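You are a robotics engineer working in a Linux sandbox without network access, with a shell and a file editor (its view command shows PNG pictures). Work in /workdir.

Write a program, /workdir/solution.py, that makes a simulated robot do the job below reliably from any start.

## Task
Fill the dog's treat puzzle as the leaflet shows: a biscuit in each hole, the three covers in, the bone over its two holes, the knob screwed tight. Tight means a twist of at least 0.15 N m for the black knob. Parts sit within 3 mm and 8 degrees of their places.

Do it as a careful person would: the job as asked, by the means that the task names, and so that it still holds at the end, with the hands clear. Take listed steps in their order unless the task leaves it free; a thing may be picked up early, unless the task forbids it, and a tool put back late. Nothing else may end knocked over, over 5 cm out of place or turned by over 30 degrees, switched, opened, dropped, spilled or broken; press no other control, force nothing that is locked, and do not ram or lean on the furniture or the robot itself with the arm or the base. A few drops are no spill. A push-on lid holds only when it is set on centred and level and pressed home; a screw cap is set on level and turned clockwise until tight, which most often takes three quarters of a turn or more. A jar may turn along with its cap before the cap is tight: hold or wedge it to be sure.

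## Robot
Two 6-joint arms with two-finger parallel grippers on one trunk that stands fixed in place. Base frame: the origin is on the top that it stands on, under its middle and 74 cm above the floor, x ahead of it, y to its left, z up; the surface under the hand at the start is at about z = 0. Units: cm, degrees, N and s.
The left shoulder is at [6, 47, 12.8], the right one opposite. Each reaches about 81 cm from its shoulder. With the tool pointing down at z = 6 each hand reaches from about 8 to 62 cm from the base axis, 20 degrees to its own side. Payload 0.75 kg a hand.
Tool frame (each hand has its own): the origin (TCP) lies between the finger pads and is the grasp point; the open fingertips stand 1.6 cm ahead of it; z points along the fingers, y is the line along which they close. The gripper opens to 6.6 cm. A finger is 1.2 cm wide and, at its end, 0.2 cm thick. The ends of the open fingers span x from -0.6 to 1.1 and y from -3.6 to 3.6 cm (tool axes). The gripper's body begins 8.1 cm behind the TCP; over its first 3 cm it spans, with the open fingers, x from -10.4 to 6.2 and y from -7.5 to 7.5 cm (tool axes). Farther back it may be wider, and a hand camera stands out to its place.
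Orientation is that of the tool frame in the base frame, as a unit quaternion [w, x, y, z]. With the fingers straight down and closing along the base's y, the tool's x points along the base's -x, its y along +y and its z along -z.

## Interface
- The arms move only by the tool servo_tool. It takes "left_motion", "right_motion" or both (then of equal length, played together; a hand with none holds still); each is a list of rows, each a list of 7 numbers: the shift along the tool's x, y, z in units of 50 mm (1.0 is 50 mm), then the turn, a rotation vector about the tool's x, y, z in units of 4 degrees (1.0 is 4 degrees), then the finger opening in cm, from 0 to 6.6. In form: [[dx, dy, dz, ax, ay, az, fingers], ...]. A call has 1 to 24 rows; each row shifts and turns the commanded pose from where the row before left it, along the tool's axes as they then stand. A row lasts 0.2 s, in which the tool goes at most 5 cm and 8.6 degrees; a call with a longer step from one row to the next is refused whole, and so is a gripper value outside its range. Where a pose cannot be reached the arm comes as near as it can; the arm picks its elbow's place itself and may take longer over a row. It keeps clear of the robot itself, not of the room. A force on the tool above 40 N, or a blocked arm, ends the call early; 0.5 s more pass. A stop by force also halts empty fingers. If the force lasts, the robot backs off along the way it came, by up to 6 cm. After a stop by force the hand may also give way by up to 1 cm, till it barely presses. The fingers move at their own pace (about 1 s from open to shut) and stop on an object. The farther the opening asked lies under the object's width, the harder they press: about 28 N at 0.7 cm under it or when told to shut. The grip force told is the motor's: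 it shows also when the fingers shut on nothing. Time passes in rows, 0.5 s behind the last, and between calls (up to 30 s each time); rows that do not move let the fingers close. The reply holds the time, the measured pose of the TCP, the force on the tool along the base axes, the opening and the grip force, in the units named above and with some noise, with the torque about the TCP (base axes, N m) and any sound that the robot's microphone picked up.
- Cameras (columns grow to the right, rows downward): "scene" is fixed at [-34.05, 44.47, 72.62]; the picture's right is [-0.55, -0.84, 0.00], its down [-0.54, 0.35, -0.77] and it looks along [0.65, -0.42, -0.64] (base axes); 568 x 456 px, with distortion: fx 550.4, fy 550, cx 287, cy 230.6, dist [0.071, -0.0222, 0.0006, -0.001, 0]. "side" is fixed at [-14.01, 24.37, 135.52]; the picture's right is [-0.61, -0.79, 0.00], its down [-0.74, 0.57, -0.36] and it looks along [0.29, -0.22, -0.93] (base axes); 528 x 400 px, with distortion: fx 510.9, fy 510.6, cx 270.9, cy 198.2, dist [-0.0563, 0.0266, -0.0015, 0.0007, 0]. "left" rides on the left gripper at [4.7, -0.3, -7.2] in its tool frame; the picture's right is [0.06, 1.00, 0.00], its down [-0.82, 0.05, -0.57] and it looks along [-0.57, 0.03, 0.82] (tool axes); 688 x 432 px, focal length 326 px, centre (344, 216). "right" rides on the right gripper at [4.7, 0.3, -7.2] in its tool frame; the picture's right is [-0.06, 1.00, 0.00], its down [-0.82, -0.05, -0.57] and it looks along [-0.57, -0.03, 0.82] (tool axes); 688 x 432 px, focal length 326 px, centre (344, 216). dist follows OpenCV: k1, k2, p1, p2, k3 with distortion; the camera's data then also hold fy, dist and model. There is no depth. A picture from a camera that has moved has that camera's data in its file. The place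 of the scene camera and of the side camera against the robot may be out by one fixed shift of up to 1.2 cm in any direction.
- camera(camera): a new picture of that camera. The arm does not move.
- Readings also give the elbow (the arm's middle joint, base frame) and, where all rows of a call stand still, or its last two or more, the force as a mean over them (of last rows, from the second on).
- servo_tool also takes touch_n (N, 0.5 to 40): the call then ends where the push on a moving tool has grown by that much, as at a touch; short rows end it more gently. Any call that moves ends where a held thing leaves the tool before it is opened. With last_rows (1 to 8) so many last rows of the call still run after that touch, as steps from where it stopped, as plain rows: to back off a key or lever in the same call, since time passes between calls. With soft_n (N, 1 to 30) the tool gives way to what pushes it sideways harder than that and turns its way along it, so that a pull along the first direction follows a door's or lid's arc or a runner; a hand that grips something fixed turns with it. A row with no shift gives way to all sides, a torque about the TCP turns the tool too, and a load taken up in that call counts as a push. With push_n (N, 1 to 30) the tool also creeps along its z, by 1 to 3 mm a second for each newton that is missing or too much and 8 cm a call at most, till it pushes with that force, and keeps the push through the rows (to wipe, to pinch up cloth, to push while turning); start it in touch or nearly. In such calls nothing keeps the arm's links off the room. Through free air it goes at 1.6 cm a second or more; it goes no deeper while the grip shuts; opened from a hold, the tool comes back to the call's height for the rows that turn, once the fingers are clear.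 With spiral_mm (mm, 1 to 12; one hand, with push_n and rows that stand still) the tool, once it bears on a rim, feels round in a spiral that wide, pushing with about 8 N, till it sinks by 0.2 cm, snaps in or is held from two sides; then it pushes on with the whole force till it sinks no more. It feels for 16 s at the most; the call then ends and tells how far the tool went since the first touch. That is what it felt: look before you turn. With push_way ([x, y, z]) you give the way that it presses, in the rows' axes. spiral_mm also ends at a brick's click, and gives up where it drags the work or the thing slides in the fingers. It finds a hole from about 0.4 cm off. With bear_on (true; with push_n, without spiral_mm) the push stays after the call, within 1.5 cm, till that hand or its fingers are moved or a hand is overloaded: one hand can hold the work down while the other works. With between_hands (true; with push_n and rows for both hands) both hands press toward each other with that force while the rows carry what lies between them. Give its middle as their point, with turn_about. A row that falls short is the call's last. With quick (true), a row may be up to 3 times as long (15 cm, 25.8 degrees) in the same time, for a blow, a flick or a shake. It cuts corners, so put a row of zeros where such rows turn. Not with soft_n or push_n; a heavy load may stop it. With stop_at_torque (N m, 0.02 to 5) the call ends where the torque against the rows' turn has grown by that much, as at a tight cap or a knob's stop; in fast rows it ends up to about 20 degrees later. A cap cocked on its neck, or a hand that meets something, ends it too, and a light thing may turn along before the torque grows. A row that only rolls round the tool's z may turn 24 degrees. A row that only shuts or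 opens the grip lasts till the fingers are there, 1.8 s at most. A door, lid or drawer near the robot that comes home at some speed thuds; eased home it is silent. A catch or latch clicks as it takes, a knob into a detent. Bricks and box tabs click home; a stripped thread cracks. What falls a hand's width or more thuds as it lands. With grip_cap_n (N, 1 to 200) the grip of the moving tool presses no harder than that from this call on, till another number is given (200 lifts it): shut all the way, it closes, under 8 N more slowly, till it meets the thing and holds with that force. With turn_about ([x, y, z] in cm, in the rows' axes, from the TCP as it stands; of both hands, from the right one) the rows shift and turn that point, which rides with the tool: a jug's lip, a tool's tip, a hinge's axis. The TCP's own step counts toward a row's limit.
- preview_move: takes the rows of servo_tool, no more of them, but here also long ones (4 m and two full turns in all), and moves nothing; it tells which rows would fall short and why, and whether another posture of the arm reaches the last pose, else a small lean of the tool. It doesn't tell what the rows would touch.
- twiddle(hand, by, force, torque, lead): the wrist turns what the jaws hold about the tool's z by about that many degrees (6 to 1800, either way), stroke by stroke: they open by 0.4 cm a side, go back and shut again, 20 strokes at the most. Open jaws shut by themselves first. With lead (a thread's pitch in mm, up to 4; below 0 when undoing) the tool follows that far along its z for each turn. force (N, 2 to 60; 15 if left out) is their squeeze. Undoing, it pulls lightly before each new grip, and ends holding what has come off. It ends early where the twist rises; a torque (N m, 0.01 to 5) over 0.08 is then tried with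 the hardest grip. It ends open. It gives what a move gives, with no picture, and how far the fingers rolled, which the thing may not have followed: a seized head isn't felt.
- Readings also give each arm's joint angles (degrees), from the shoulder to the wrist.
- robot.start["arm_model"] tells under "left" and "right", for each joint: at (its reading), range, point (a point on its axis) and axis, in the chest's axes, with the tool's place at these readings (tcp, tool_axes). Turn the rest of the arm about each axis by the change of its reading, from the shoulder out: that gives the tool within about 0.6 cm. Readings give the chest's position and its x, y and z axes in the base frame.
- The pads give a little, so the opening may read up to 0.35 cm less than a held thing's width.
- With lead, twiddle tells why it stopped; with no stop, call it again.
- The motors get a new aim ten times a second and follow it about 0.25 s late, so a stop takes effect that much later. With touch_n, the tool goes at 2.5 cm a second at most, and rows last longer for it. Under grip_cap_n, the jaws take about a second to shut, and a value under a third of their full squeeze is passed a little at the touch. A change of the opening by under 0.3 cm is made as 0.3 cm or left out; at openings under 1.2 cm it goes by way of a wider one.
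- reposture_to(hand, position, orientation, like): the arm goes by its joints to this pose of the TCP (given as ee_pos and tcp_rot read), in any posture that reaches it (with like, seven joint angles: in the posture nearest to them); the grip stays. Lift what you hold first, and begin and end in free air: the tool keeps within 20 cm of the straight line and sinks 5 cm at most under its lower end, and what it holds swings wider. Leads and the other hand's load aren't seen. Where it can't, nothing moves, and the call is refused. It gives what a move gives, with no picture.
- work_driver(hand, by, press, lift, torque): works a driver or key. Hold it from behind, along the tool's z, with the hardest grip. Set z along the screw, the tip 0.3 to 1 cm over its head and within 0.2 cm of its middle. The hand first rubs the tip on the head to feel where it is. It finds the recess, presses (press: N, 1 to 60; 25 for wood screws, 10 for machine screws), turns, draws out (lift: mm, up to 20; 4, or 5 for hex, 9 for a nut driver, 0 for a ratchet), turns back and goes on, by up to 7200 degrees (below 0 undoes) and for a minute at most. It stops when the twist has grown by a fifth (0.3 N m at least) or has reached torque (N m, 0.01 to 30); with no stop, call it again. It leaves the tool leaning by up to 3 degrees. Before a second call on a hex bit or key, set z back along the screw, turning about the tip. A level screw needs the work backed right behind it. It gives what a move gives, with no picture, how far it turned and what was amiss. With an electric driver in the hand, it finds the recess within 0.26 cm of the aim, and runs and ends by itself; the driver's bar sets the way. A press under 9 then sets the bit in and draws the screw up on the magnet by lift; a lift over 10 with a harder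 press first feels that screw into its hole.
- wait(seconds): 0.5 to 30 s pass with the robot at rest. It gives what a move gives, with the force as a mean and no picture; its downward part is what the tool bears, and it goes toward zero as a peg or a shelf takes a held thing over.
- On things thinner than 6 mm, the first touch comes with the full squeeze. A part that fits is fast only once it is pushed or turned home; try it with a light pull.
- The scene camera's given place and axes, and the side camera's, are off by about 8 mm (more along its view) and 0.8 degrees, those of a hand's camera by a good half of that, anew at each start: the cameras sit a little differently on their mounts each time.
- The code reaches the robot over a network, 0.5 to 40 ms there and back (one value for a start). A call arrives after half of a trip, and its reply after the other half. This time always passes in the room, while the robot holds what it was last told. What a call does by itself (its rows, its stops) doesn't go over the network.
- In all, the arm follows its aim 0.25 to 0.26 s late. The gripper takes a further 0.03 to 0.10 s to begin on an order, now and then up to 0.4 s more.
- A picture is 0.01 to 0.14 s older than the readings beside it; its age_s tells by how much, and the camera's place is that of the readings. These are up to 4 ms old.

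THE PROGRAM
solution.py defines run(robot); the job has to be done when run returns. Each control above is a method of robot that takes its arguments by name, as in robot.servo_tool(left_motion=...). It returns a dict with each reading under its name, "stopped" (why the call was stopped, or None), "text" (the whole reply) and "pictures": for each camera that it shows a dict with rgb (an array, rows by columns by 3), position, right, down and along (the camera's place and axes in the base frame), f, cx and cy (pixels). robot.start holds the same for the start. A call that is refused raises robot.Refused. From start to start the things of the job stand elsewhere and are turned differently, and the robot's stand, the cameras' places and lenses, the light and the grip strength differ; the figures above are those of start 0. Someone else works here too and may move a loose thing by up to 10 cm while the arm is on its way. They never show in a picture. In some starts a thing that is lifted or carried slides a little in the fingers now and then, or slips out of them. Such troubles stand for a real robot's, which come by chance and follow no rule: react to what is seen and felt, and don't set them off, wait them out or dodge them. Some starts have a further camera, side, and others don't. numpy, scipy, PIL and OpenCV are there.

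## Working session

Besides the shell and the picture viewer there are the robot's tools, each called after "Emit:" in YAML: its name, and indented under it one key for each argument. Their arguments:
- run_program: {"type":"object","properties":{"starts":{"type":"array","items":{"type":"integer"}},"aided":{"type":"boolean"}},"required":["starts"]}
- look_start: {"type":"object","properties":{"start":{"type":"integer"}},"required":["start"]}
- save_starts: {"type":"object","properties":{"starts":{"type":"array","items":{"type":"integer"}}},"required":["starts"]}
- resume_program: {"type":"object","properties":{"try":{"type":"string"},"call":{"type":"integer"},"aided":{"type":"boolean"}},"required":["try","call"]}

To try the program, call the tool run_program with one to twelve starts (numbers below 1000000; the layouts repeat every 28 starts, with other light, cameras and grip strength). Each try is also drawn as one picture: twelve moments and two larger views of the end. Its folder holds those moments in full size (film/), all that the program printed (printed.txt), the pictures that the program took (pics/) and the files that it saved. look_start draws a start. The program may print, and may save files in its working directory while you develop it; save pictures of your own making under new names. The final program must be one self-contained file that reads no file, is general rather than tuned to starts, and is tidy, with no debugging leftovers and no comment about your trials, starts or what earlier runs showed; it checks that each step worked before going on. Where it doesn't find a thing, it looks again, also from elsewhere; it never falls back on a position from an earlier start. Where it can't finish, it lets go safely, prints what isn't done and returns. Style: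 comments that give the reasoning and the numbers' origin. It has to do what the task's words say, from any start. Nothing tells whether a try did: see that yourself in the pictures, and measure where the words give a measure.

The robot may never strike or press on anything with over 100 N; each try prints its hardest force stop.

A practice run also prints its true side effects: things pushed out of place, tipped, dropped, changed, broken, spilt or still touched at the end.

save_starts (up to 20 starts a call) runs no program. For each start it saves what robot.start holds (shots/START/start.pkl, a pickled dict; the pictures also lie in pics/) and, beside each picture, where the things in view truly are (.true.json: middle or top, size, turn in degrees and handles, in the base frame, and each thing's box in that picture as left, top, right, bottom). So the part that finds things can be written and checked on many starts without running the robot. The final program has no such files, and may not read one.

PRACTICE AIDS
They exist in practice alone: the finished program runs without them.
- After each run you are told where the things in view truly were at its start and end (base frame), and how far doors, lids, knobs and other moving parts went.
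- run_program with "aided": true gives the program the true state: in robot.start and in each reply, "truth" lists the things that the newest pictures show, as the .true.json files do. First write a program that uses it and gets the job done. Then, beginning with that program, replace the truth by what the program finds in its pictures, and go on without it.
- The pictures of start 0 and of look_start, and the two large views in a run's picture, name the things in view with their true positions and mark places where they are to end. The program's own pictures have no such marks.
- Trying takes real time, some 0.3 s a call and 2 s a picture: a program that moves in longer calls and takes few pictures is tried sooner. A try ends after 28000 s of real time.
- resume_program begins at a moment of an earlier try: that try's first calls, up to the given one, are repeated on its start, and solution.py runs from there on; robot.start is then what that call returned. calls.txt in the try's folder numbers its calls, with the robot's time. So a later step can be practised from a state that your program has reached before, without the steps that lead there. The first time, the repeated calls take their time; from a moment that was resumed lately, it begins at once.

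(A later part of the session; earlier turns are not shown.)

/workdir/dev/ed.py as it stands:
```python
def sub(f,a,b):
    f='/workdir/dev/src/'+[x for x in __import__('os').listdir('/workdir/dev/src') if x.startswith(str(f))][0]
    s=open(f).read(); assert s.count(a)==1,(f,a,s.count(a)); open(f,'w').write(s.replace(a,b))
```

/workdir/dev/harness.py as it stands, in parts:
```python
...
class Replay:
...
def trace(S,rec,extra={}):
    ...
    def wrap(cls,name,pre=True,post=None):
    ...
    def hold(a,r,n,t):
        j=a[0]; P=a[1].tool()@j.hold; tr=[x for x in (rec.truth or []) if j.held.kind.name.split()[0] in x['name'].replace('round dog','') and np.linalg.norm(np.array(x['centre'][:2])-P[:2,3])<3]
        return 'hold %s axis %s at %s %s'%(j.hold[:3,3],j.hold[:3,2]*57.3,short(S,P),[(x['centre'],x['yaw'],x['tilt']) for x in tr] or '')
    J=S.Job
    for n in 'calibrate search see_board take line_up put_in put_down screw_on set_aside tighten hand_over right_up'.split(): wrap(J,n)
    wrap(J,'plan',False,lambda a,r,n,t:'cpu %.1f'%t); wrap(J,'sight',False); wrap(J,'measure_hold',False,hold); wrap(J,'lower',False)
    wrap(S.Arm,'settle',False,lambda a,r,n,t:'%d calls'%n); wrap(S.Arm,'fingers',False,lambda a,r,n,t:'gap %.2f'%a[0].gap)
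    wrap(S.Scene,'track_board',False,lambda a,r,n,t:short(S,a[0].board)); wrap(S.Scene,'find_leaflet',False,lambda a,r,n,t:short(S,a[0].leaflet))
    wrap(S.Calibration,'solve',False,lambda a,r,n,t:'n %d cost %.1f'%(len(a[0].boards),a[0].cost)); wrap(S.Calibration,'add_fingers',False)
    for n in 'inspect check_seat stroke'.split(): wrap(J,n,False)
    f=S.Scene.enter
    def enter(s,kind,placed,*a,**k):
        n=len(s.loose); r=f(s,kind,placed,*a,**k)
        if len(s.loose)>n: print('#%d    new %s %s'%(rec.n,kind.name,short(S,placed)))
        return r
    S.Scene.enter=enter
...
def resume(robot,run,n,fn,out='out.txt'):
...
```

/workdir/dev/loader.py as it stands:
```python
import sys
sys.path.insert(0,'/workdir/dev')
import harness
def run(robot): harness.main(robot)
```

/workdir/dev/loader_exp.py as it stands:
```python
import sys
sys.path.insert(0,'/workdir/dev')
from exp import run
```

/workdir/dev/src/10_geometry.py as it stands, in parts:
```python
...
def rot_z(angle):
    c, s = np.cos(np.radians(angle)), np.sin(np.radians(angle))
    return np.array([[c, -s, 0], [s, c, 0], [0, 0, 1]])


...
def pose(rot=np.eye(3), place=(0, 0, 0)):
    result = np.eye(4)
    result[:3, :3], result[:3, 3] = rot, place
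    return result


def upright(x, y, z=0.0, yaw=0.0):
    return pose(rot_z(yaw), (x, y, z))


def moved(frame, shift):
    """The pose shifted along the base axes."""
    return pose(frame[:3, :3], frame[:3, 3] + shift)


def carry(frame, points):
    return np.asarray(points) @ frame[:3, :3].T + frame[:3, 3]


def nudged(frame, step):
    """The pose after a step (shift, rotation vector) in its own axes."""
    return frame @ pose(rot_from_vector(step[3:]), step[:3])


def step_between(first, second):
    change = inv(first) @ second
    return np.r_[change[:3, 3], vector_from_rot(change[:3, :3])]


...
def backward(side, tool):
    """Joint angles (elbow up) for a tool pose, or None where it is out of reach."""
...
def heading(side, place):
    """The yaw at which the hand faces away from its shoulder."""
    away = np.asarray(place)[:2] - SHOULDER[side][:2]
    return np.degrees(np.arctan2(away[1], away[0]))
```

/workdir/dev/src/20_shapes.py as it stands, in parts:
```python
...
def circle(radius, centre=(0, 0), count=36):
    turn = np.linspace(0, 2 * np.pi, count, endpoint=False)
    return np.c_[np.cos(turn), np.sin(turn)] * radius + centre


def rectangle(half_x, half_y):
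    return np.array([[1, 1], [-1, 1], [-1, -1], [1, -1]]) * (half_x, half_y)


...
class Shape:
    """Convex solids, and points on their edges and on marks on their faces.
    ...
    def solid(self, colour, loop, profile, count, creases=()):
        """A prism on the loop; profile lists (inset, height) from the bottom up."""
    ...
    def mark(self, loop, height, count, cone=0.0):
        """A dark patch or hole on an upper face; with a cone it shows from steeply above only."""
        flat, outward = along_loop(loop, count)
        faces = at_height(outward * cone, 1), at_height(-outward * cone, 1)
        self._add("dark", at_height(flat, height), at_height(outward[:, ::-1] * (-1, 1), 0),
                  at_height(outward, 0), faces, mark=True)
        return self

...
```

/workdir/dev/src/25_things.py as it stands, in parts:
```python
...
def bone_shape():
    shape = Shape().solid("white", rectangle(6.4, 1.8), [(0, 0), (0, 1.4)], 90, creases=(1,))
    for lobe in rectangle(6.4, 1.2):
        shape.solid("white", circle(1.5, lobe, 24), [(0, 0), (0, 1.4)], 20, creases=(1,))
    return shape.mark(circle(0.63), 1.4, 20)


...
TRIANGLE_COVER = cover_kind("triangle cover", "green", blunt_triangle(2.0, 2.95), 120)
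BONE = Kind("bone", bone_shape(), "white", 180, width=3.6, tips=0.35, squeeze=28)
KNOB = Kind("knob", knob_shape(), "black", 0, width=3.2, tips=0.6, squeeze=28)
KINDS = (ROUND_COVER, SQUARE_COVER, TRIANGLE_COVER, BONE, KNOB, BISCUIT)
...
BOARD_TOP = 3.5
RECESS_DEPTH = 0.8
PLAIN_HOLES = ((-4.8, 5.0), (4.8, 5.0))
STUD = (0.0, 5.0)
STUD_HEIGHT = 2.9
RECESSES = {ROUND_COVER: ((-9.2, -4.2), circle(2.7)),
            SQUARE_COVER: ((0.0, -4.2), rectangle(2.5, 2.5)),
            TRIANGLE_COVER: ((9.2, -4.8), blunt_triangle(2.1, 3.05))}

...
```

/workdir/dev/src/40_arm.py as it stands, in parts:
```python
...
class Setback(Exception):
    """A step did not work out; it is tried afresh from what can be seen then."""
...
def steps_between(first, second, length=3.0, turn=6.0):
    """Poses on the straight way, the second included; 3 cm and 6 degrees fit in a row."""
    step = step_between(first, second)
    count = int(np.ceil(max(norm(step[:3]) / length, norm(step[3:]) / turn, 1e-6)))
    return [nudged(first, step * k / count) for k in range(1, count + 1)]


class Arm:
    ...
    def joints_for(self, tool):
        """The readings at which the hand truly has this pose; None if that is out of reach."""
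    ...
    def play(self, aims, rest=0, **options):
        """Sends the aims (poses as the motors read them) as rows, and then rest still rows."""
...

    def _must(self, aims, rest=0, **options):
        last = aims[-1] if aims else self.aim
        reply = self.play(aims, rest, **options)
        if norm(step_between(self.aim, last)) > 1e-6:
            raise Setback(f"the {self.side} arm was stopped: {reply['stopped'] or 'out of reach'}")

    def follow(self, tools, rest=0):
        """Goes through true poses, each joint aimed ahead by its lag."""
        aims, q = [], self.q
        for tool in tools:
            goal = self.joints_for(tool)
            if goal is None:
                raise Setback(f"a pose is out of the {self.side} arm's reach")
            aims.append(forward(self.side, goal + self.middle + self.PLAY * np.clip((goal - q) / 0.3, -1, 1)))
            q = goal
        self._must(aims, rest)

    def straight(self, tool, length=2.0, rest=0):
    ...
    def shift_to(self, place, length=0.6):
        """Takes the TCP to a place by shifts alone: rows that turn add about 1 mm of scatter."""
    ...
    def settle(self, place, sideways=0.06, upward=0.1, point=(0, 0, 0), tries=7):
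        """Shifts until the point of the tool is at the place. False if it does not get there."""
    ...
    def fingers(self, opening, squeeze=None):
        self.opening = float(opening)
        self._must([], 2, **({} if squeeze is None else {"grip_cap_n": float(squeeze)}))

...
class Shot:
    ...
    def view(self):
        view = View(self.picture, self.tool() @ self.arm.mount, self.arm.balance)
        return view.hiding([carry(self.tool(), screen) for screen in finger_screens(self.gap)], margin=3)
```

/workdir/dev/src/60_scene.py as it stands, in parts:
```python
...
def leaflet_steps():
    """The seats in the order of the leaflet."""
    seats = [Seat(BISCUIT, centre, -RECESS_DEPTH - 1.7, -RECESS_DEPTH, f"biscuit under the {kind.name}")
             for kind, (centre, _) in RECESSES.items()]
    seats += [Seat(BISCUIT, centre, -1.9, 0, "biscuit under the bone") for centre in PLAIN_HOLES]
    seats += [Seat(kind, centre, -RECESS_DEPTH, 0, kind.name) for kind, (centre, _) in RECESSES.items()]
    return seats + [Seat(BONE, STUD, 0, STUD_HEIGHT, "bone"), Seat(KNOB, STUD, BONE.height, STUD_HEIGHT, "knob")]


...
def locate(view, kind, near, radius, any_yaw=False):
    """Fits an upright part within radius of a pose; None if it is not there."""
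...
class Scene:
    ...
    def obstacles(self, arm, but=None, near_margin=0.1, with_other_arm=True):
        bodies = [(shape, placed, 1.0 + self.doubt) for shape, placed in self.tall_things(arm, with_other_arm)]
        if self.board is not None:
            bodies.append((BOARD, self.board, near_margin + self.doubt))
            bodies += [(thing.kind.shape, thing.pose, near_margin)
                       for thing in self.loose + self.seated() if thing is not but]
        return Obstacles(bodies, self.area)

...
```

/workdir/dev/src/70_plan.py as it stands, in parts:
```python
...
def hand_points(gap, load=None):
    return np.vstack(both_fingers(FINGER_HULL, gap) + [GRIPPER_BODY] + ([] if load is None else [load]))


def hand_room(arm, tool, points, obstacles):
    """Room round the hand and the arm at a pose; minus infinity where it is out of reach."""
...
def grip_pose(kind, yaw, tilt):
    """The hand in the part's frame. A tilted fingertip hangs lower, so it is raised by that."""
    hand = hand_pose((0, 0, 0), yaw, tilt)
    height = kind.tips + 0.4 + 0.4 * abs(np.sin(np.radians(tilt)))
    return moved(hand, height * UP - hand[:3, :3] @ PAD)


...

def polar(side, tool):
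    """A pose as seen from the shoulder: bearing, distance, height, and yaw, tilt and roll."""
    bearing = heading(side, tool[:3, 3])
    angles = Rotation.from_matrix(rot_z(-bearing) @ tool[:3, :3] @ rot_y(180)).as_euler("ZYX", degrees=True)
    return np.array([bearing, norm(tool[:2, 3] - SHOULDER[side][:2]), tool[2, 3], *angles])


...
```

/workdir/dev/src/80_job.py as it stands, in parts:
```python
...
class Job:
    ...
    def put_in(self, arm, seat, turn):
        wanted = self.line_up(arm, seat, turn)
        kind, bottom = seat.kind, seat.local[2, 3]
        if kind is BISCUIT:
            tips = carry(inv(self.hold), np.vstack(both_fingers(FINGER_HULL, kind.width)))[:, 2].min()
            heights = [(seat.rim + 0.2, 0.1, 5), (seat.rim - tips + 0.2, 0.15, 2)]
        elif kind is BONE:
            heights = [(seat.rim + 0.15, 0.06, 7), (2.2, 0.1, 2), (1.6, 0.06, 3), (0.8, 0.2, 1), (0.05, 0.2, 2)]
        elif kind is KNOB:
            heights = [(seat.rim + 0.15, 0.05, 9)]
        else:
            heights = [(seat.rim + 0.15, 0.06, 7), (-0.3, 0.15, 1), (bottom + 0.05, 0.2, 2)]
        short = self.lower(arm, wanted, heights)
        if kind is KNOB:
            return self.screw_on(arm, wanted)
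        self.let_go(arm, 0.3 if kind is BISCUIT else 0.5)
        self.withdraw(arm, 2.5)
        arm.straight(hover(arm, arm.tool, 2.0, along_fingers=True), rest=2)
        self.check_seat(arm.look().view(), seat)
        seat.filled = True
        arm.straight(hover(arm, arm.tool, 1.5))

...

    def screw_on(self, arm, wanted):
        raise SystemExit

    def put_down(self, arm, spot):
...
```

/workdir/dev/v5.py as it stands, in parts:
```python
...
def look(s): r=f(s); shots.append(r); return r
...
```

```bash
cd /workdir/dev
python - <<'E'
from ed import sub
sub(25,'''    shape = Shape().solid("white", rectangle(6.4, 1.8), [(0, 0), (0, 1.4)], 90, creases=(1,))
    for lobe in rectangle(6.4, 1.2):
        shape.solid("white", circle(1.5, lobe, 24), [(0, 0), (0, 1.4)], 20, creases=(1,))
    return shape.mark(circle(0.63), 1.4, 20)''','''    shape = Shape().solid("white", rectangle(6.4, 1.8), [(0, 0), (0, 1.6)], 90, creases=(1,))
    shape.mark(circle(0.63), 1.6, 20)
    for lobe in rectangle(6.4, 1.2):
        shape.solid("white", circle(1.5, lobe, 24), [(0, 0), (0, 1.6)], 20, creases=(1,))
    return shape''')
sub(25,'width=3.6, tips=0.35','width=3.6, tips=0.5')
sub(25,'width=3.2, tips=0.6','width=3.2, tips=0.75')
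sub(25,'RECESS_DEPTH = 0.8\n','RECESS_DEPTH = 0.8\nHOLE_DEPTH = 2.45\n')
sub(25,'STUD_HEIGHT = 2.9\n','STUD_HEIGHT = 2.9\nTHREAD_START = 2.33  # the knob slides down to here\nPITCH = 0.125  # an M8 thread\n')
sub(60,'-RECESS_DEPTH - 1.7,','-HOLE_DEPTH,')
sub(60,'centre, -1.9, 0,','centre, -HOLE_DEPTH, 0,')
sub(40,'''    def _must(self, aims, rest=0, **options):
        last = aims[-1] if aims else self.aim
        reply = self.play(aims, rest, **options)
        if norm(step_between(self.aim, last)) > 1e-6:
            raise Setback(f"the {self.side} arm was stopped: {reply['stopped'] or 'out of reach'}")

    def follow(self, tools, rest=0):
        """Goes through true poses, each joint aimed ahead by its lag."""
''','''    def _must(self, aims, rest=0, **options):
        """True if all was played, False after a stop at the asked torque; other stops are setbacks."""
        last = aims[-1] if aims else self.aim
        reply = self.play(aims, rest, **options)
        if "torque grew" in (reply["stopped"] or ""):
            return False
        if reply["stopped"] or self.aim is not last:
            raise Setback(f"the {self.side} arm was stopped: {reply['stopped'] or 'out of reach'}")
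        return True

    def follow(self, tools, rest=0, **options):
        """Goes through true poses, each joint aimed ahead by its lag."""
''')
sub(40,"        self._must(aims, rest)\n","        return self._must(aims, rest, **options)\n")
sub(40,'''    return [nudged(first, step * k / count) for k in range(1, count + 1)]''','''    return [nudged(first, step * k / count) for k in range(1, count)] + [second]''')
sub(70,'''def polar(side''','''def knob_grip(yaw, tilt):
    """As grip_pose, but with the knob on the wrist's axis: an upright hand then only has to roll."""
    return grip_pose(KNOB, yaw, tilt) @ pose(place=(PAD[0] * max(0, 1 - tilt / 16), 0, 0))


def plan_stroke(arm, knob, obstacles):
    """The longest clockwise stroke about the knob: its length, the hand's first yaw and its tilt."""
    points, best = hand_points(KNOB.width + 2 * SIDE_ROOM), (0, 0, 0)
    for tilt in TILTS:
        first = None
        for yaw in heading(arm.side, knob[:3, 3]) + np.arange(160, -161, -8):
            tool = moved(knob_grip(yaw, tilt), knob[:3, 3])
            if hand_room(arm, tool, points, obstacles) < 0.1 or arm.joints_for(moved(tool, 0.6 * UP)) is None:
                first = None
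                continue
            first = yaw if first is None else first
            if first - yaw > best[0] + 8:
                best = (first - yaw, first, tilt)
    return best


def polar(side''')
sub(80,'heights = [(seat.rim + 0.15, 0.05, 9)]','heights = [(seat.rim + 0.15, 0.05, 9), (seat.rim - 0.3, 0.15, 1), (THREAD_START - 0.1, 0.2, 2)]')
sub(80,'''    def screw_on(self, arm, wanted):
        raise SystemExit
''','''    def stroke(self, arm, knob, angle, step=7.5, **options):
        """Turns the hand clockwise about the knob's axis and follows the thread."""
        about = upright(*knob[:3, 3])
        hand = inv(about) @ arm.tool
        turns = np.linspace(0, angle, int(np.ceil(abs(angle) / step)) + 1)[1:]
        tools = [about @ upright(0, 0, -PITCH * turn / 360, -turn) @ hand for turn in turns]
        return arm.follow(list(itertools.takewhile(lambda tool: arm.joints_for(tool) is not None, tools)), **options)

    def regrip_knob(self, arm, knob):
        """Opens, winds back and grips again. Returns the knob as seen, and the next stroke's length."""
        arm.fingers(KNOB.width + 2 * SIDE_ROOM)
        length, yaw, tilt = plan_stroke(arm, knob, self.scene.obstacles(arm))
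        if length < 30:
            raise Setback("there is no room to turn the knob")
        grip = knob_grip(yaw, tilt)
        back = wrap(yaw - heading(arm.side, knob[:3, 3])) - wrap(polar(arm.side, arm.tool)[3])
        arm.shift_to(arm.tool[:3, 3] + 0.3 * UP)
        arm.follow([moved(knob_grip(turned, tilt), knob[:3, 3] + 0.3 * UP)
                    for turned in np.linspace(yaw - back, yaw, int(abs(back) / 7.5) + 2)], rest=1)
        fit = locate(arm.look().view(), KNOB, knob, 0.4)
        if fit is None:
            raise Setback("the knob is not on the stud")
        knob = upright(*fit.pose[:3, 3])
        arm.settle(carry(knob @ grip, PAD), 0.06, 0.12, PAD)
        arm.fingers(0, KNOB.squeeze)
        return knob, length

    def screw_on(self, arm, wanted):
        knob = arm.tool @ self.hold
        self.stroke(arm, knob, 100)
        self.holder = self.held = self.hold = None
        for _ in range(40):
            knob, length = self.regrip_knob(arm, knob)
            if not self.stroke(arm, knob, length, stop_at_torque=0.15):
                return knob
            knob = moved(knob, -PITCH * length / 360 * UP)
''')
E
cat > exp.py <<'E'
import harness,numpy as np
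def fn(S,rec,job):
    arm=job.holder; hold=job.hold.copy()
    def tell(tag):
        T={t['name']:t for t in rec.truth}; k=T.get('black knob'); b=T.get('treat puzzle board'); o=T.get('wooden bone')
        r=rec.log[-1][2]
        print(tag,'#%d t%.0f'%(rec.n,rec.t),'tcp',arm.tool[:3,3],'q5 %.0f'%arm.q[5],'knob',k['centre'][:2],k['foot_top_z'],k['yaw'],'board',b['centre'][:2],b['yaw'],'bone',o['yaw'],'F',r[arm.side+'_force'],'Mz',r[arm.side+'_wrist_torque'][2],'gap',arm.gap,flush=True)
    f=job.stroke
    def st(a,k,*x,**o):
        tell('grip '+str(k[:3,3])); r=f(a,k,*x,**o); tell('stroke'); return r
    job.stroke=st
    p=(arm.tool@job.hold)[:3,3]
    arm.settle(p+(0,.2,0.0),.06,.15,job.hold[:3,3]); tell('centred')
    for h in (6.1,5.73):
        arm.settle(np.r_[p[:2]+(0,.2),h],.15,.1,hold[:3,3],2); tell('down')
    job.screw_on(arm,None)
    for k in range(24):
        if arm.q[5]>165: break
        arm.play([arm.aim@S.pose(S.rot_z(2))],1); tell('more')
    arm.fingers(4.6); arm.shift_to(arm.tool[:3,3]+(0,0,5)); arm.look()
def run(robot): harness.resume(robot,'012_start1',317,fn)
E
sed -i "s/'inspect check_seat stroke'/'inspect check_seat'/" harness.py
```

```text
(no output)
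```

Emit:
resume_program:
  try: "012_start1"
  call: 317
  aided: true

```text
start 1: the program ran to its end; ended at 403 s after 4 calls; force stops 0; side effects: tp knob is still touched; picture: runs/015_start1/film.png
truly, at the start (base frame, cm): treat puzzle board middle [20.2, 2.6, 3.2], turned -96.0 degrees; round dog biscuit middle [29.5, 30.2, 0.8], turned 17.0 degrees; round dog biscuit middle [28.6, 39.9, 0.8], turned 0.0 degrees; round dog biscuit middle [18.4, 42.2, 0.8], turned 154.0 degrees; round dog biscuit middle [16.8, 28.7, 0.8], turned 98.0 degrees; round dog biscuit middle [32.6, 45.5, 0.8], turned -79.0 degrees; round cover middle [42.8, -15.6, 1.7], turned -157.0 degrees; square cover middle [27.7, -22.0, 1.7], turned 19.0 degrees; triangle cover middle [21.7, -34.0, 1.7], turned -177.0 degrees; wooden bone middle [57.6, 33.1, 0.8], turned 169.0 degrees; black knob middle [37.0, 9.3, 1.1], turned 130.0 degrees; leaflet middle [61.3, -0.2, 13.3], turned -96.0 degrees
truly, at the end (base frame, cm): treat puzzle board middle [20.1, 2.8, 3.2], turned -95.0 degrees; round cover middle [16.8, 12.4, 4.4], turned -105.0 degrees; square cover middle [16.0, 3.1, 4.4], turned 84.0 degrees; triangle cover middle [15.0, -6.0, 4.4], turned -95.0 degrees; wooden bone middle [25.1, 2.3, 4.3], turned 85.0 degrees; black knob middle [25.1, 2.3, 6.9], turned 100.0 degrees; leaflet middle [61.3, -0.2, 13.3], turned -96.0 degrees
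```

```bash
cd /workdir; cut -c1-300 runs/015_start1/out.txt | grep -v 'fingers\|settle' | sed 's/^more.*q5/q5/; s/board \[.*\] \(.*\) bone\(.*\)F.*Mz/board \1 bone\2 Mz/'
```

```text
centred #318 t400 tcp [24.76  1.96  8.78] q5 1 knob [25.1, 2.3] [6.4, 8.6] 100.0 board -95.0 bone 85.0  Mz 0.05 gap 3.06
down #320 t402 tcp [24.81  2.02  8.32] q5 1 knob [25.1, 2.3] [5.9, 8.1] 100.0 board -95.0 bone 85.0  Mz 0.03 gap 3.06
down #321 t403 tcp [24.79  2.03  8.17] q5 1 knob [25.1, 2.3] [5.8, 8.0] 100.0 board -95.0 bone 85.0  Mz -0.08 gap 3.06
Traceback (most recent call last):
  File "/workdir/dev/harness.py", line 99, in resume
    try: fn(S,rec,job)
         ~~^^^^^^^^^^^
  File "/workdir/dev/exp.py", line 16, in fn
    job.screw_on(arm,None)
    ~~~~~~~~~~~~^^^^^^^^^^
  File "/workdir/dev/harness.py", line 90, in g
    if not os.path.exists(f'{d}/{rec.n}.pkl') or isinstance(rec._r,Replay): dump(S,job,f'{d}/{rec.n}.pkl')
                                                                            ~~~~^^^^^^^^^^^^^^^^^^^^^^^^^^
  File "/workdir/dev/harness.py", line 80, in dump
    P(open(f,'wb')).dump(job)
    ~~~~~~~~~~~~~~~~~~~~^^^^^
AttributeError: Can't get local object 'fn.<locals>.st'
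calls 321 pics 0 wall 8 cpu 0
```

```bash
cd /workdir/dev; python - <<'E'
s=open('exp.py').read()
s=s.replace("f=job.stroke","f=S.Job.stroke").replace("def st(a,k","def st(j,a,k").replace("r=f(a,k","r=f(j,a,k").replace("job.stroke=st","S.Job.stroke=st")
open('exp.py','w').write(s)
E
```

```text
(no output)
```

Emit:
resume_program:
  try: "012_start1"
  call: 317
  aided: true

```text
start 1: the program ran to its end; ended at 631 s after 117 calls; force stops 0; side effects: none; picture: runs/016_start1/film.png
truly, at the start (base frame, cm): treat puzzle board middle [20.2, 2.6, 3.2], turned -96.0 degrees; round dog biscuit middle [29.5, 30.2, 0.8], turned 17.0 degrees; round dog biscuit middle [28.6, 39.9, 0.8], turned 0.0 degrees; round dog biscuit middle [18.4, 42.2, 0.8], turned 154.0 degrees; round dog biscuit middle [16.8, 28.7, 0.8], turned 98.0 degrees; round dog biscuit middle [32.6, 45.5, 0.8], turned -79.0 degrees; round cover middle [42.8, -15.6, 1.7], turned -157.0 degrees; square cover middle [27.7, -22.0, 1.7], turned 19.0 degrees; triangle cover middle [21.7, -34.0, 1.7], turned -177.0 degrees; wooden bone middle [57.6, 33.1, 0.8], turned 169.0 degrees; black knob middle [37.0, 9.3, 1.1], turned 130.0 degrees; leaflet middle [61.3, -0.2, 13.3], turned -96.0 degrees
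truly, at the end (base frame, cm): treat puzzle board middle [20.1, 3.0, 3.2], turned -95.0 degrees; round cover middle [16.7, 12.5, 4.4], turned -105.0 degrees; square cover middle [15.9, 3.3, 4.4], turned 85.0 degrees; triangle cover middle [15.1, -5.9, 4.4], turned -95.0 degrees; wooden bone middle [25.1, 2.5, 4.3], turned 85.0 degrees; black knob middle [25.1, 2.5, 6.1], turned 87.0 degrees; leaflet middle [61.3, -0.2, 13.3], turned -96.0 degrees
```

```bash
cd /workdir; cut -c1-300 runs/016_start1/out.txt | grep -v 'fingers\|settle' | sed 's/^more.*q5/q5/; s/board \[.*\] \(.*\) bone\(.*\)F.*Mz/board \1 bone\2 Mz/'
```

```text
centred #318 t400 tcp [24.76  1.96  8.79] q5 1 knob [25.1, 2.3] [6.4, 8.6] 100.0 board -95.0 bone 85.0  Mz 0.05 gap 3.06
down #320 t402 tcp [24.81  2.02  8.35] q5 1 knob [25.1, 2.3] [6.0, 8.1] 100.0 board -95.0 bone 85.0  Mz 0.03 gap 3.06
down #321 t403 tcp [24.79  2.03  8.17] q5 1 knob [25.1, 2.3] [5.8, 8.0] 100.0 board -95.0 bone 85.0  Mz -0.09 gap 3.06
#321 t403 screw_on L None
grip [24.64  2.34  5.82] #321 t403 tcp [24.79  2.03  8.17] q5 1 knob [25.1, 2.3] [5.8, 8.0] 100.0 board -95.0 bone 85.0  Mz -0.09 gap 3.06
stroke #322 t406 tcp [24.26  2.26  8.16] q5 100 knob [25.1, 2.3] [5.8, 7.9] 0.0 board -95.0 bone 85.0  Mz 0.15 gap 3.06
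grip [24.52  2.34  5.88] #335 t423 tcp [24.65  2.3   8.54] q5 -159 knob [25.1, 2.3] [5.8, 7.9] 0.0 board -95.0 bone 85.0  Mz 0.07 gap 3.11
stroke #337 t433 tcp [24.69  2.35  8.42] q5 161 knob [25.1, 2.3] [5.7, 7.8] 40.0 board -95.0 bone 85.0  Mz 0.13 gap 3.11
grip [24.48  2.4   5.69] #345 t448 tcp [24.6   2.46  7.93] q5 -159 knob [25.1, 2.3] [5.7, 7.8] 41.0 board -95.0 bone 85.0  Mz 0.01 gap 3.08
stroke #347 t460 tcp [24.52  2.57  7.79] q5 161 knob [25.0, 2.5] [5.6, 7.7] 82.0 board -95.0 bone 85.0  Mz 0.13 gap 3.06
grip [24.48  2.58  5.6 ] #359 t479 tcp [24.61  2.71  8.03] q5 -158 knob [25.1, 2.5] [5.6, 7.7] 85.0 board -95.0 bone 85.0  Mz 0.04 gap 3.1
stroke #361 t492 tcp [24.55  2.66  7.94] q5 160 knob [25.1, 2.5] [5.5, 7.6] 125.0 board -95.0 bone 85.0  Mz 0.05 gap 3.1
grip [24.48  2.59  5.47] #373 t510 tcp [24.62  2.71  7.89] q5 -158 knob [25.1, 2.5] [5.5, 7.6] 125.0 board -95.0 bone 85.0  Mz 0.01 gap 3.11
stroke #375 t524 tcp [24.53  2.67  7.78] q5 161 knob [25.1, 2.5] [5.4, 7.5] 165.0 board -95.0 bone 85.0  Mz 0.12 gap 3.11
grip [24.49  2.59  5.39] #383 t539 tcp [24.6   2.62  7.92] q5 -159 knob [25.1, 2.5] [5.4, 7.5] 165.0 board -95.0 bone 85.0  Mz 0.0 gap 3.08
stroke #385 t552 tcp [24.6   2.61  7.82] q5 161 knob [25.1, 2.5] [5.3, 7.4] -154.0 board -95.0 bone 85.0  Mz 0.08 gap 3.08
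grip [24.48  2.59  5.26] #395 t569 tcp [24.65  2.54  7.84] q5 -158 knob [25.1, 2.5] [5.3, 7.4] -154.0 board -95.0 bone 85.0  Mz 0.01 gap 3.1
stroke #397 t582 tcp [24.67  2.55  7.72] q5 161 knob [25.1, 2.5] [5.2, 7.3] -114.0 board -95.0 bone 85.0  Mz 0.04 gap 3.1
grip [24.47  2.6   5.16] #406 t598 tcp [24.62  2.59  7.78] q5 -158 knob [25.1, 2.5] [5.2, 7.3] -115.0 board -95.0 bone 85.0  Mz 0.02 gap 3.11
   ! call 407 servo_tool stopped in row 22 (left hand): the torque grew by the amount asked; the commanded pose is now the measured one ['stopped in row 22 (left hand): the torque grew by the amount asked; the commanded pose is now the measured one']
stroke #407 t604 tcp [24.61  2.63  7.75] q5 -2 knob [25.1, 2.5] [5.1, 7.2] 97.0 board -95.0 bone 85.0  Mz -0.26 gap 3.08
q5 -1 knob [25.1, 2.5] [5.1, 7.2] 97.0 board -95.0 bone 85.0  Mz 0.33 gap 3.08
q5 1 knob [25.1, 2.5] [5.1, 7.2] 97.0 board -95.0 bone 85.0  Mz 0.32 gap 3.08
q5 3 knob [25.1, 2.5] [5.1, 7.2] 96.0 board -95.0 bone 85.0  Mz 0.34 gap 3.08
q5 5 knob [25.1, 2.5] [5.1, 7.2] 95.0 board -95.0 bone 85.0  Mz 0.35 gap 3.08
q5 6 knob [25.1, 2.5] [5.1, 7.2] 94.0 board -95.0 bone 85.0  Mz 0.36 gap 3.08
q5 9 knob [25.1, 2.5] [5.1, 7.2] 94.0 board -95.0 bone 85.0  Mz 0.27 gap 3.08
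q5 10 knob [25.1, 2.5] [5.1, 7.2] 93.0 board -95.0 bone 85.0  Mz 0.35 gap 3.08
q5 12 knob [25.1, 2.5] [5.1, 7.2] 92.0 board -95.0 bone 85.0  Mz 0.4 gap 3.08
q5 15 knob [25.1, 2.5] [5.1, 7.2] 90.0 board -95.0 bone 85.0  Mz 0.36 gap 3.08
q5 16 knob [25.1, 2.5] [5.1, 7.2] 90.0 board -95.0 bone 85.0  Mz 0.42 gap 3.08
q5 19 knob [25.1, 2.5] [5.1, 7.2] 90.0 board -95.0 bone 85.0  Mz 0.4 gap 3.1
q5 20 knob [25.1, 2.5] [5.1, 7.2] 90.0 board -95.0 bone 85.0  Mz 0.42 gap 3.1
q5 22 knob [25.1, 2.5] [5.1, 7.2] 89.0 board -95.0 bone 85.0  Mz 0.41 gap 3.1
q5 24 knob [25.1, 2.5] [5.1, 7.2] 88.0 board -95.0 bone 85.0  Mz 0.43 gap 3.1
q5 27 knob [25.1, 2.5] [5.1, 7.2] 88.0 board -95.0 bone 85.0  Mz 0.48 gap 3.1
q5 29 knob [25.1, 2.5] [5.1, 7.2] 87.0 board -95.0 bone 85.0  Mz 0.29 gap 3.1
q5 30 knob [25.1, 2.5] [5.1, 7.2] 87.0 board -95.0 bone 85.0  Mz 0.3 gap 3.08
q5 33 knob [25.1, 2.5] [5.1, 7.2] 87.0 board -95.0 bone 85.0  Mz 0.32 gap 3.08
q5 35 knob [25.1, 2.5] [5.1, 7.2] 87.0 board -95.0 bone 85.0  Mz 0.18 gap 3.08
q5 37 knob [25.1, 2.5] [5.1, 7.2] 87.0 board -95.0 bone 85.0  Mz 0.26 gap 3.08
q5 39 knob [25.1, 2.5] [5.1, 7.2] 87.0 board -95.0 bone 85.0  Mz 0.25 gap 3.08
q5 41 knob [25.1, 2.5] [5.1, 7.2] 87.0 board -95.0 bone 85.0  Mz 0.28 gap 3.08
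q5 43 knob [25.1, 2.5] [5.1, 7.2] 87.0 board -95.0 bone 85.0  Mz 0.35 gap 3.08
q5 45 knob [25.1, 2.5] [5.1, 7.2] 87.0 board -95.0 bone 85.0  Mz 0.37 gap 3.08
calls 434 pics 8 wall 451 cpu 2
```

```bash
cd /workdir/dev
cat > v9.py <<'E'
import harness,sys,io,contextlib,numpy as np,exp
L=[]
def fn(S,rec,job):
    f=S.Arm.shift_to
    def sh(a,place,*x,**k):
        p0=a.tool[:3,3]; q0=a.q; m=a.middle.copy(); f(a,place,*x,**k)
        L.append('%d want %s got %s dq %s lag %s mid %s'%(rec.n,place-p0,a.tool[:3,3]-p0,a.q-q0,S.backward(a.side,a.aim)-a.q,m[:3]))
    S.Arm.shift_to=sh
    exp.fn(S,rec,job)
with contextlib.redirect_stdout(io.StringIO()) as o: harness.resume(harness.Replay('/workdir/runs/016_start1'),'012_start1',317,fn,out=None)
print('\n'.join(L[4:40]).replace('  ',' '))
E
OMP_NUM_THREADS=1 python v9.py
```

```text
324 want [0. 0. 0.3] got [-0.02 0.07 0.12] dq [ 0.07 -0.01 -0.21 -0.16 0.51 0.11] lag [ 0.22 -0.42 -0.1 -0.2 -0.13 0.56] mid [ 0.53 -0.74 0.72]
328 want [-0.14 -0.04 -0.02] got [-0.14 0.14 -0.45] dq [-0.09 -0.12 1.09 -0.01 -0.98 -0.71] lag [-0.17 -1.7  1.11 -0.24 -0.48 0.05] mid [ 0.16 -0.74 0.97]
329 want [-0.01 -0.18 0.43] got [-0.11 -0.11 0.43] dq [-0.17 -0.13 -0.64 0.  0.76 -0.19] lag [-0.09 -0.82 0.05 -0.23 -0.31 0.12] mid [ 0.07 -1.08 0.69]
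330 want [ 0.1 -0.07 -0. ] got [ 0.06 -0.12 0.13] dq [-0.  -0.06 -0.17 0.03 -0.14 -0.01] lag [ 0.39 -0.31 0.07 -0.27 -0.45 0.62] mid [ 0.07 -1.08 0.47]
331 want [ 0.04 0.06 -0.13] got [ 0.01 -0.09 -0. ] dq [-0.01 0.07 -0.12 -0.06 -0.1  0.17] lag [ 0.47 -1.18 1.28 -0.21 -0.65 0.52] mid [ 0.15 -0.93 0.47]
332 want [ 0.03 0.15 -0.14] got [-0.03 0.17 -0.22] dq [ 0.04 -0.03 0.49 0.02 -0.2  0.21] lag [ 0.53 -1.4  1.07 -0.23 -0.47 0.42] mid [ 0.23 -0.93 0.86]
333 want [ 0.06 -0.02 0.09] got [ 0.  0.02 -0. ] dq [ 0.01 -0.04 0.06 -0.  -0.02 0.01] lag [ 0.58 -0.48 -0.02 -0.23 -0.31 0.47] mid [ 0.29 -0.93 0.65]
334 want [ 0.06 -0.04 0.09] got [ 0.08 -0.09 0.13] dq [ 0.01 0.01 -0.27 0.09 0.05 -0.1 ] lag [ 0.62 -0.38 0.07 -0.32 -0.29 0.62] mid [ 0.34 -0.93 0.4 ]
339 want [0. 0. 0.3] got [ 0.03 -0.11 0.41] dq [-0.02 0.01 -0.82 0.  0.82 0.07] lag [ 0.34 -0.5 -0.04 -0.4 -0.39 0.5 ] mid [ 0.38 -0.93 0.17]
343 want [-0.21 0.13 -0.61] got [ 0.05 -0.04 -0.25] dq [ 0.04 0.07 0.38 -0.02 -0.71 -0.1 ] lag [-0.08 -1.1  1.69 -0.38 -1.22 0.11] mid [ 0.38 -0.93 0.42]
344 want [-0.26 0.17 -0.36] got [-0.29 0.12 -0.35] dq [-0.27 -0.08 0.82 0.02 -0.5 -0.34] lag [-0.02 -1.48 1.6 -0.39 -1.  0.25] mid [ 0.16 -0.93 1.27]
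349 want [0. 0. 0.3] got [ 0.05 -0.13 0.66] dq [-0.01 0.01 -1.33 0.01 1.48 -0.04] lag [ 0.54 -0.95 0.43 -0.34 -0.85 0.91] mid [ 0.78 -1.82 0.56]
353 want [-0.35 0.18 -0.82] got [-0.31 -0.08 -0.65] dq [-0.37 0.08 1.15 -0.02 -1.51 -0.74] lag [ 0.02 -1.06 1.43 -0.48 -0.94 0.53] mid [ 0.19 -0.35 0.5 ]
354 want [-0.04 0.27 -0.17] got [-0.1  0.31 -0.49] dq [ 0.07 -0.03 1.02 -0.08 -0.52 0.19] lag [ 0.5 -1.41 1.38 -0.43 -0.99 0.91] mid [ 0.26 -0.44 1.01]
355 want [ 0.06 -0.05 0.32] got [-0.06 0.08 0.13] dq [-0.02 -0.02 -0.22 -0.03 0.61 -0.1 ] lag [ 0.57 -0.82 0.11 -0.39 -0.67 1.03] mid [ 0.26 -0.79 0.96]
356 want [ 0.12 -0.14 0.19] got [ 0.17 -0.22 0.36] dq [ 0.03 -0.07 -0.59 0.12 0.1  0.07] lag [ 0.6 -0.4  0.31 -0.52 -0.71 1.03] mid [ 0.33 -0.79 0.53]
357 want [-0.05 0.09 -0.17] got [-0.03 -0.  -0.09] dq [-0.03 0.03 0.13 -0.  -0.16 -0.03] lag [ 0.15 -1.28 1.35 -0.51 -0.9  0.58] mid [ 0.36 -0.79 0.73]
358 want [-0.02 0.09 -0.08] got [-0.03 0.06 -0.09] dq [ 0.01 -0.01 0.19 -0.05 -0.08 0.03] lag [ 0.6 -1.43 1.37 -0.47 -0.85 1.02] mid [ 0.36 -0.79 0.93]
363 want [0. 0. 0.3] got [-0.03 0.01 0.2 ] dq [-0.07 0.  -0.41 0.1  0.64 -0.1 ] lag [ 0.29 -0.59 -0.07 -0.44 -0.35 0.87] mid [ 0.47 -0.81 0.54]
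367 want [-0.09 0.15 -0.8 ] got [-0.25 0.38 -1.09] dq [-0.13 0.02 2.13 0.07 -1.75 -0.59] lag [ 0.05 -1.18 1.  -0.51 -0.59 0.43] mid [ 0.19 -0.81 1.13]
368 want [ 0.16 -0.24 0.29] got [ 0.09 -0.17 0.36] dq [ 0.03 -0.02 -0.69 -0.01 0.45 0.02] lag [ 0.48 -0.03 0.03 -0.49 -0.5  0.85] mid [ 0.19 -0.81 0.58]
369 want [ 0.07 -0.06 -0.07] got [ 0.03 -0.1  0.02] dq [ 0.01 0.09 -0.19 -0.06 -0.05 0.03] lag [ 0.51 0.08 0.02 -0.43 -0.45 0.86] mid [ 0.24 -0.65 0.45]
370 want [ 0.04 0.04 -0.09] got [ 0.03 -0.06 0.01] dq [-0.01 0.05 -0.11 0.05 -0.05 -0.03] lag [ 0.59 -0.65 1.16 -0.48 -0.74 0.97] mid [ 0.27 -0.54 0.44]
371 want [ 0.01 0.11 -0.1 ] got [ 0.  0.01 -0.01] dq [ 0.  -0.01 0.04 -0.  -0.03 0.01] lag [ 0.65 -0.82 1.33 -0.48 -0.74 1.03] mid [ 0.35 -0.54 0.74]
372 want [ 0.01 0.1 -0.09] got [-0.03 0.13 -0.19] dq [ 0.02 0.03 0.33 0.02 -0.1  0.02] lag [ 0.68 -1.01 1.19 -0.5 -0.67 1.06] mid [ 0.41 -0.54 0.91]
377 want [0. 0. 0.3] got [ 0.03 -0.02 0.28] dq [-0.01 0.06 -0.65 0.1  0.84 -0.06] lag [ 0.26 -0.48 0.53 -0.45 -0.87 0.8 ] mid [ 0.49 -0.54 0.91]
381 want [-0.02 0.01 -0.19] got [-0.02 0.08 -0.29] dq [ 0.02 0.01 0.56 -0.  -0.57 -0.13] lag [ 0.22 -0.86 1.18 -0.4 -0.67 0.12] mid [ 0.49 -0.54 0.95]
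382 want [-0.  -0.07 0.1 ] got [ 0.  -0.01 0.06] dq [-0.  -0.02 -0.09 0.  0.11 -0.09] lag [ 0.19 -0.03 0.21 -0.4 -0.54 0.17] mid [ 0.46 -0.54 0.76]
387 want [0. 0. 0.3] got [ 0.01 -0.04 0.41] dq [ 0.06 -0.04 -0.74 -0.16 0.95 0.08] lag [ 0.24 -0.1  0.32 -0.31 -0.77 0.82] mid [ 0.31 -0.54 0.62]
391 want [-0.15 0.07 -0.41] got [-0.01 0.07 -0.45] dq [ 0.02 0.13 0.68 -0.01 -0.81 -0.2 ] lag [-0.09 -0.72 1.32 -0.4 -0.88 0.22] mid [ 0.31 -0.54 0.74]
392 want [-0.14 -0.  0.03] got [-0.23 0.04 -0.01] dq [-0.22 0.  0.02 -0.02 0.34 -0.22] lag [-0.02 -0.28 0.38 -0.37 -0.74 0.27] mid [ 0.15 -0.54 0.9 ]
393 want [ 0.09 -0.05 0.05] got [ 0.02 -0.04 0. ] dq [-0.03 -0.06 0.09 0.09 -0.25 -0.06] lag [ 0.5  0.12 0.18 -0.47 -0.7  0.82] mid [ 0.15 -0.54 0.8 ]
394 want [ 0.06 -0.01 0.05] got [ 0.01 -0.01 0. ] dq [ 0.01 0.03 -0.04 0.  0.02 0.01] lag [ 0.56 0.12 0.07 -0.47 -0.61 0.88] mid [ 0.26 -0.5  0.6 ]
399 want [0. 0. 0.3] got [0.  0.05 0.16] dq [ 0.02 -0.07 -0.2  0.01 0.43 0.11] lag [ 0.11 0.07 -0.02 -0.41 -0.36 0.5 ] mid [ 0.03 -0.5  0.81]
403 want [ 0.01 0.1 -0.4 ] got [-0.11 0.25 -0.72] dq [-0.  -0.1  1.61 -0.01 -1.51 0.04] lag [ 0.33 -1.22 1.31 -0.44 -0.8  0.47] mid [ 0.03 -0.5  1.36]
404 want [ 0.12 -0.15 0.32] got [ 0.04 -0.09 0.18] dq [ 0.  0.08 -0.5  0.  0.42 -0.01] lag [ 0.4 -0.25 0.32 -0.44 -0.77 0.53] mid [ 0.09 -0.6  0.89]
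```

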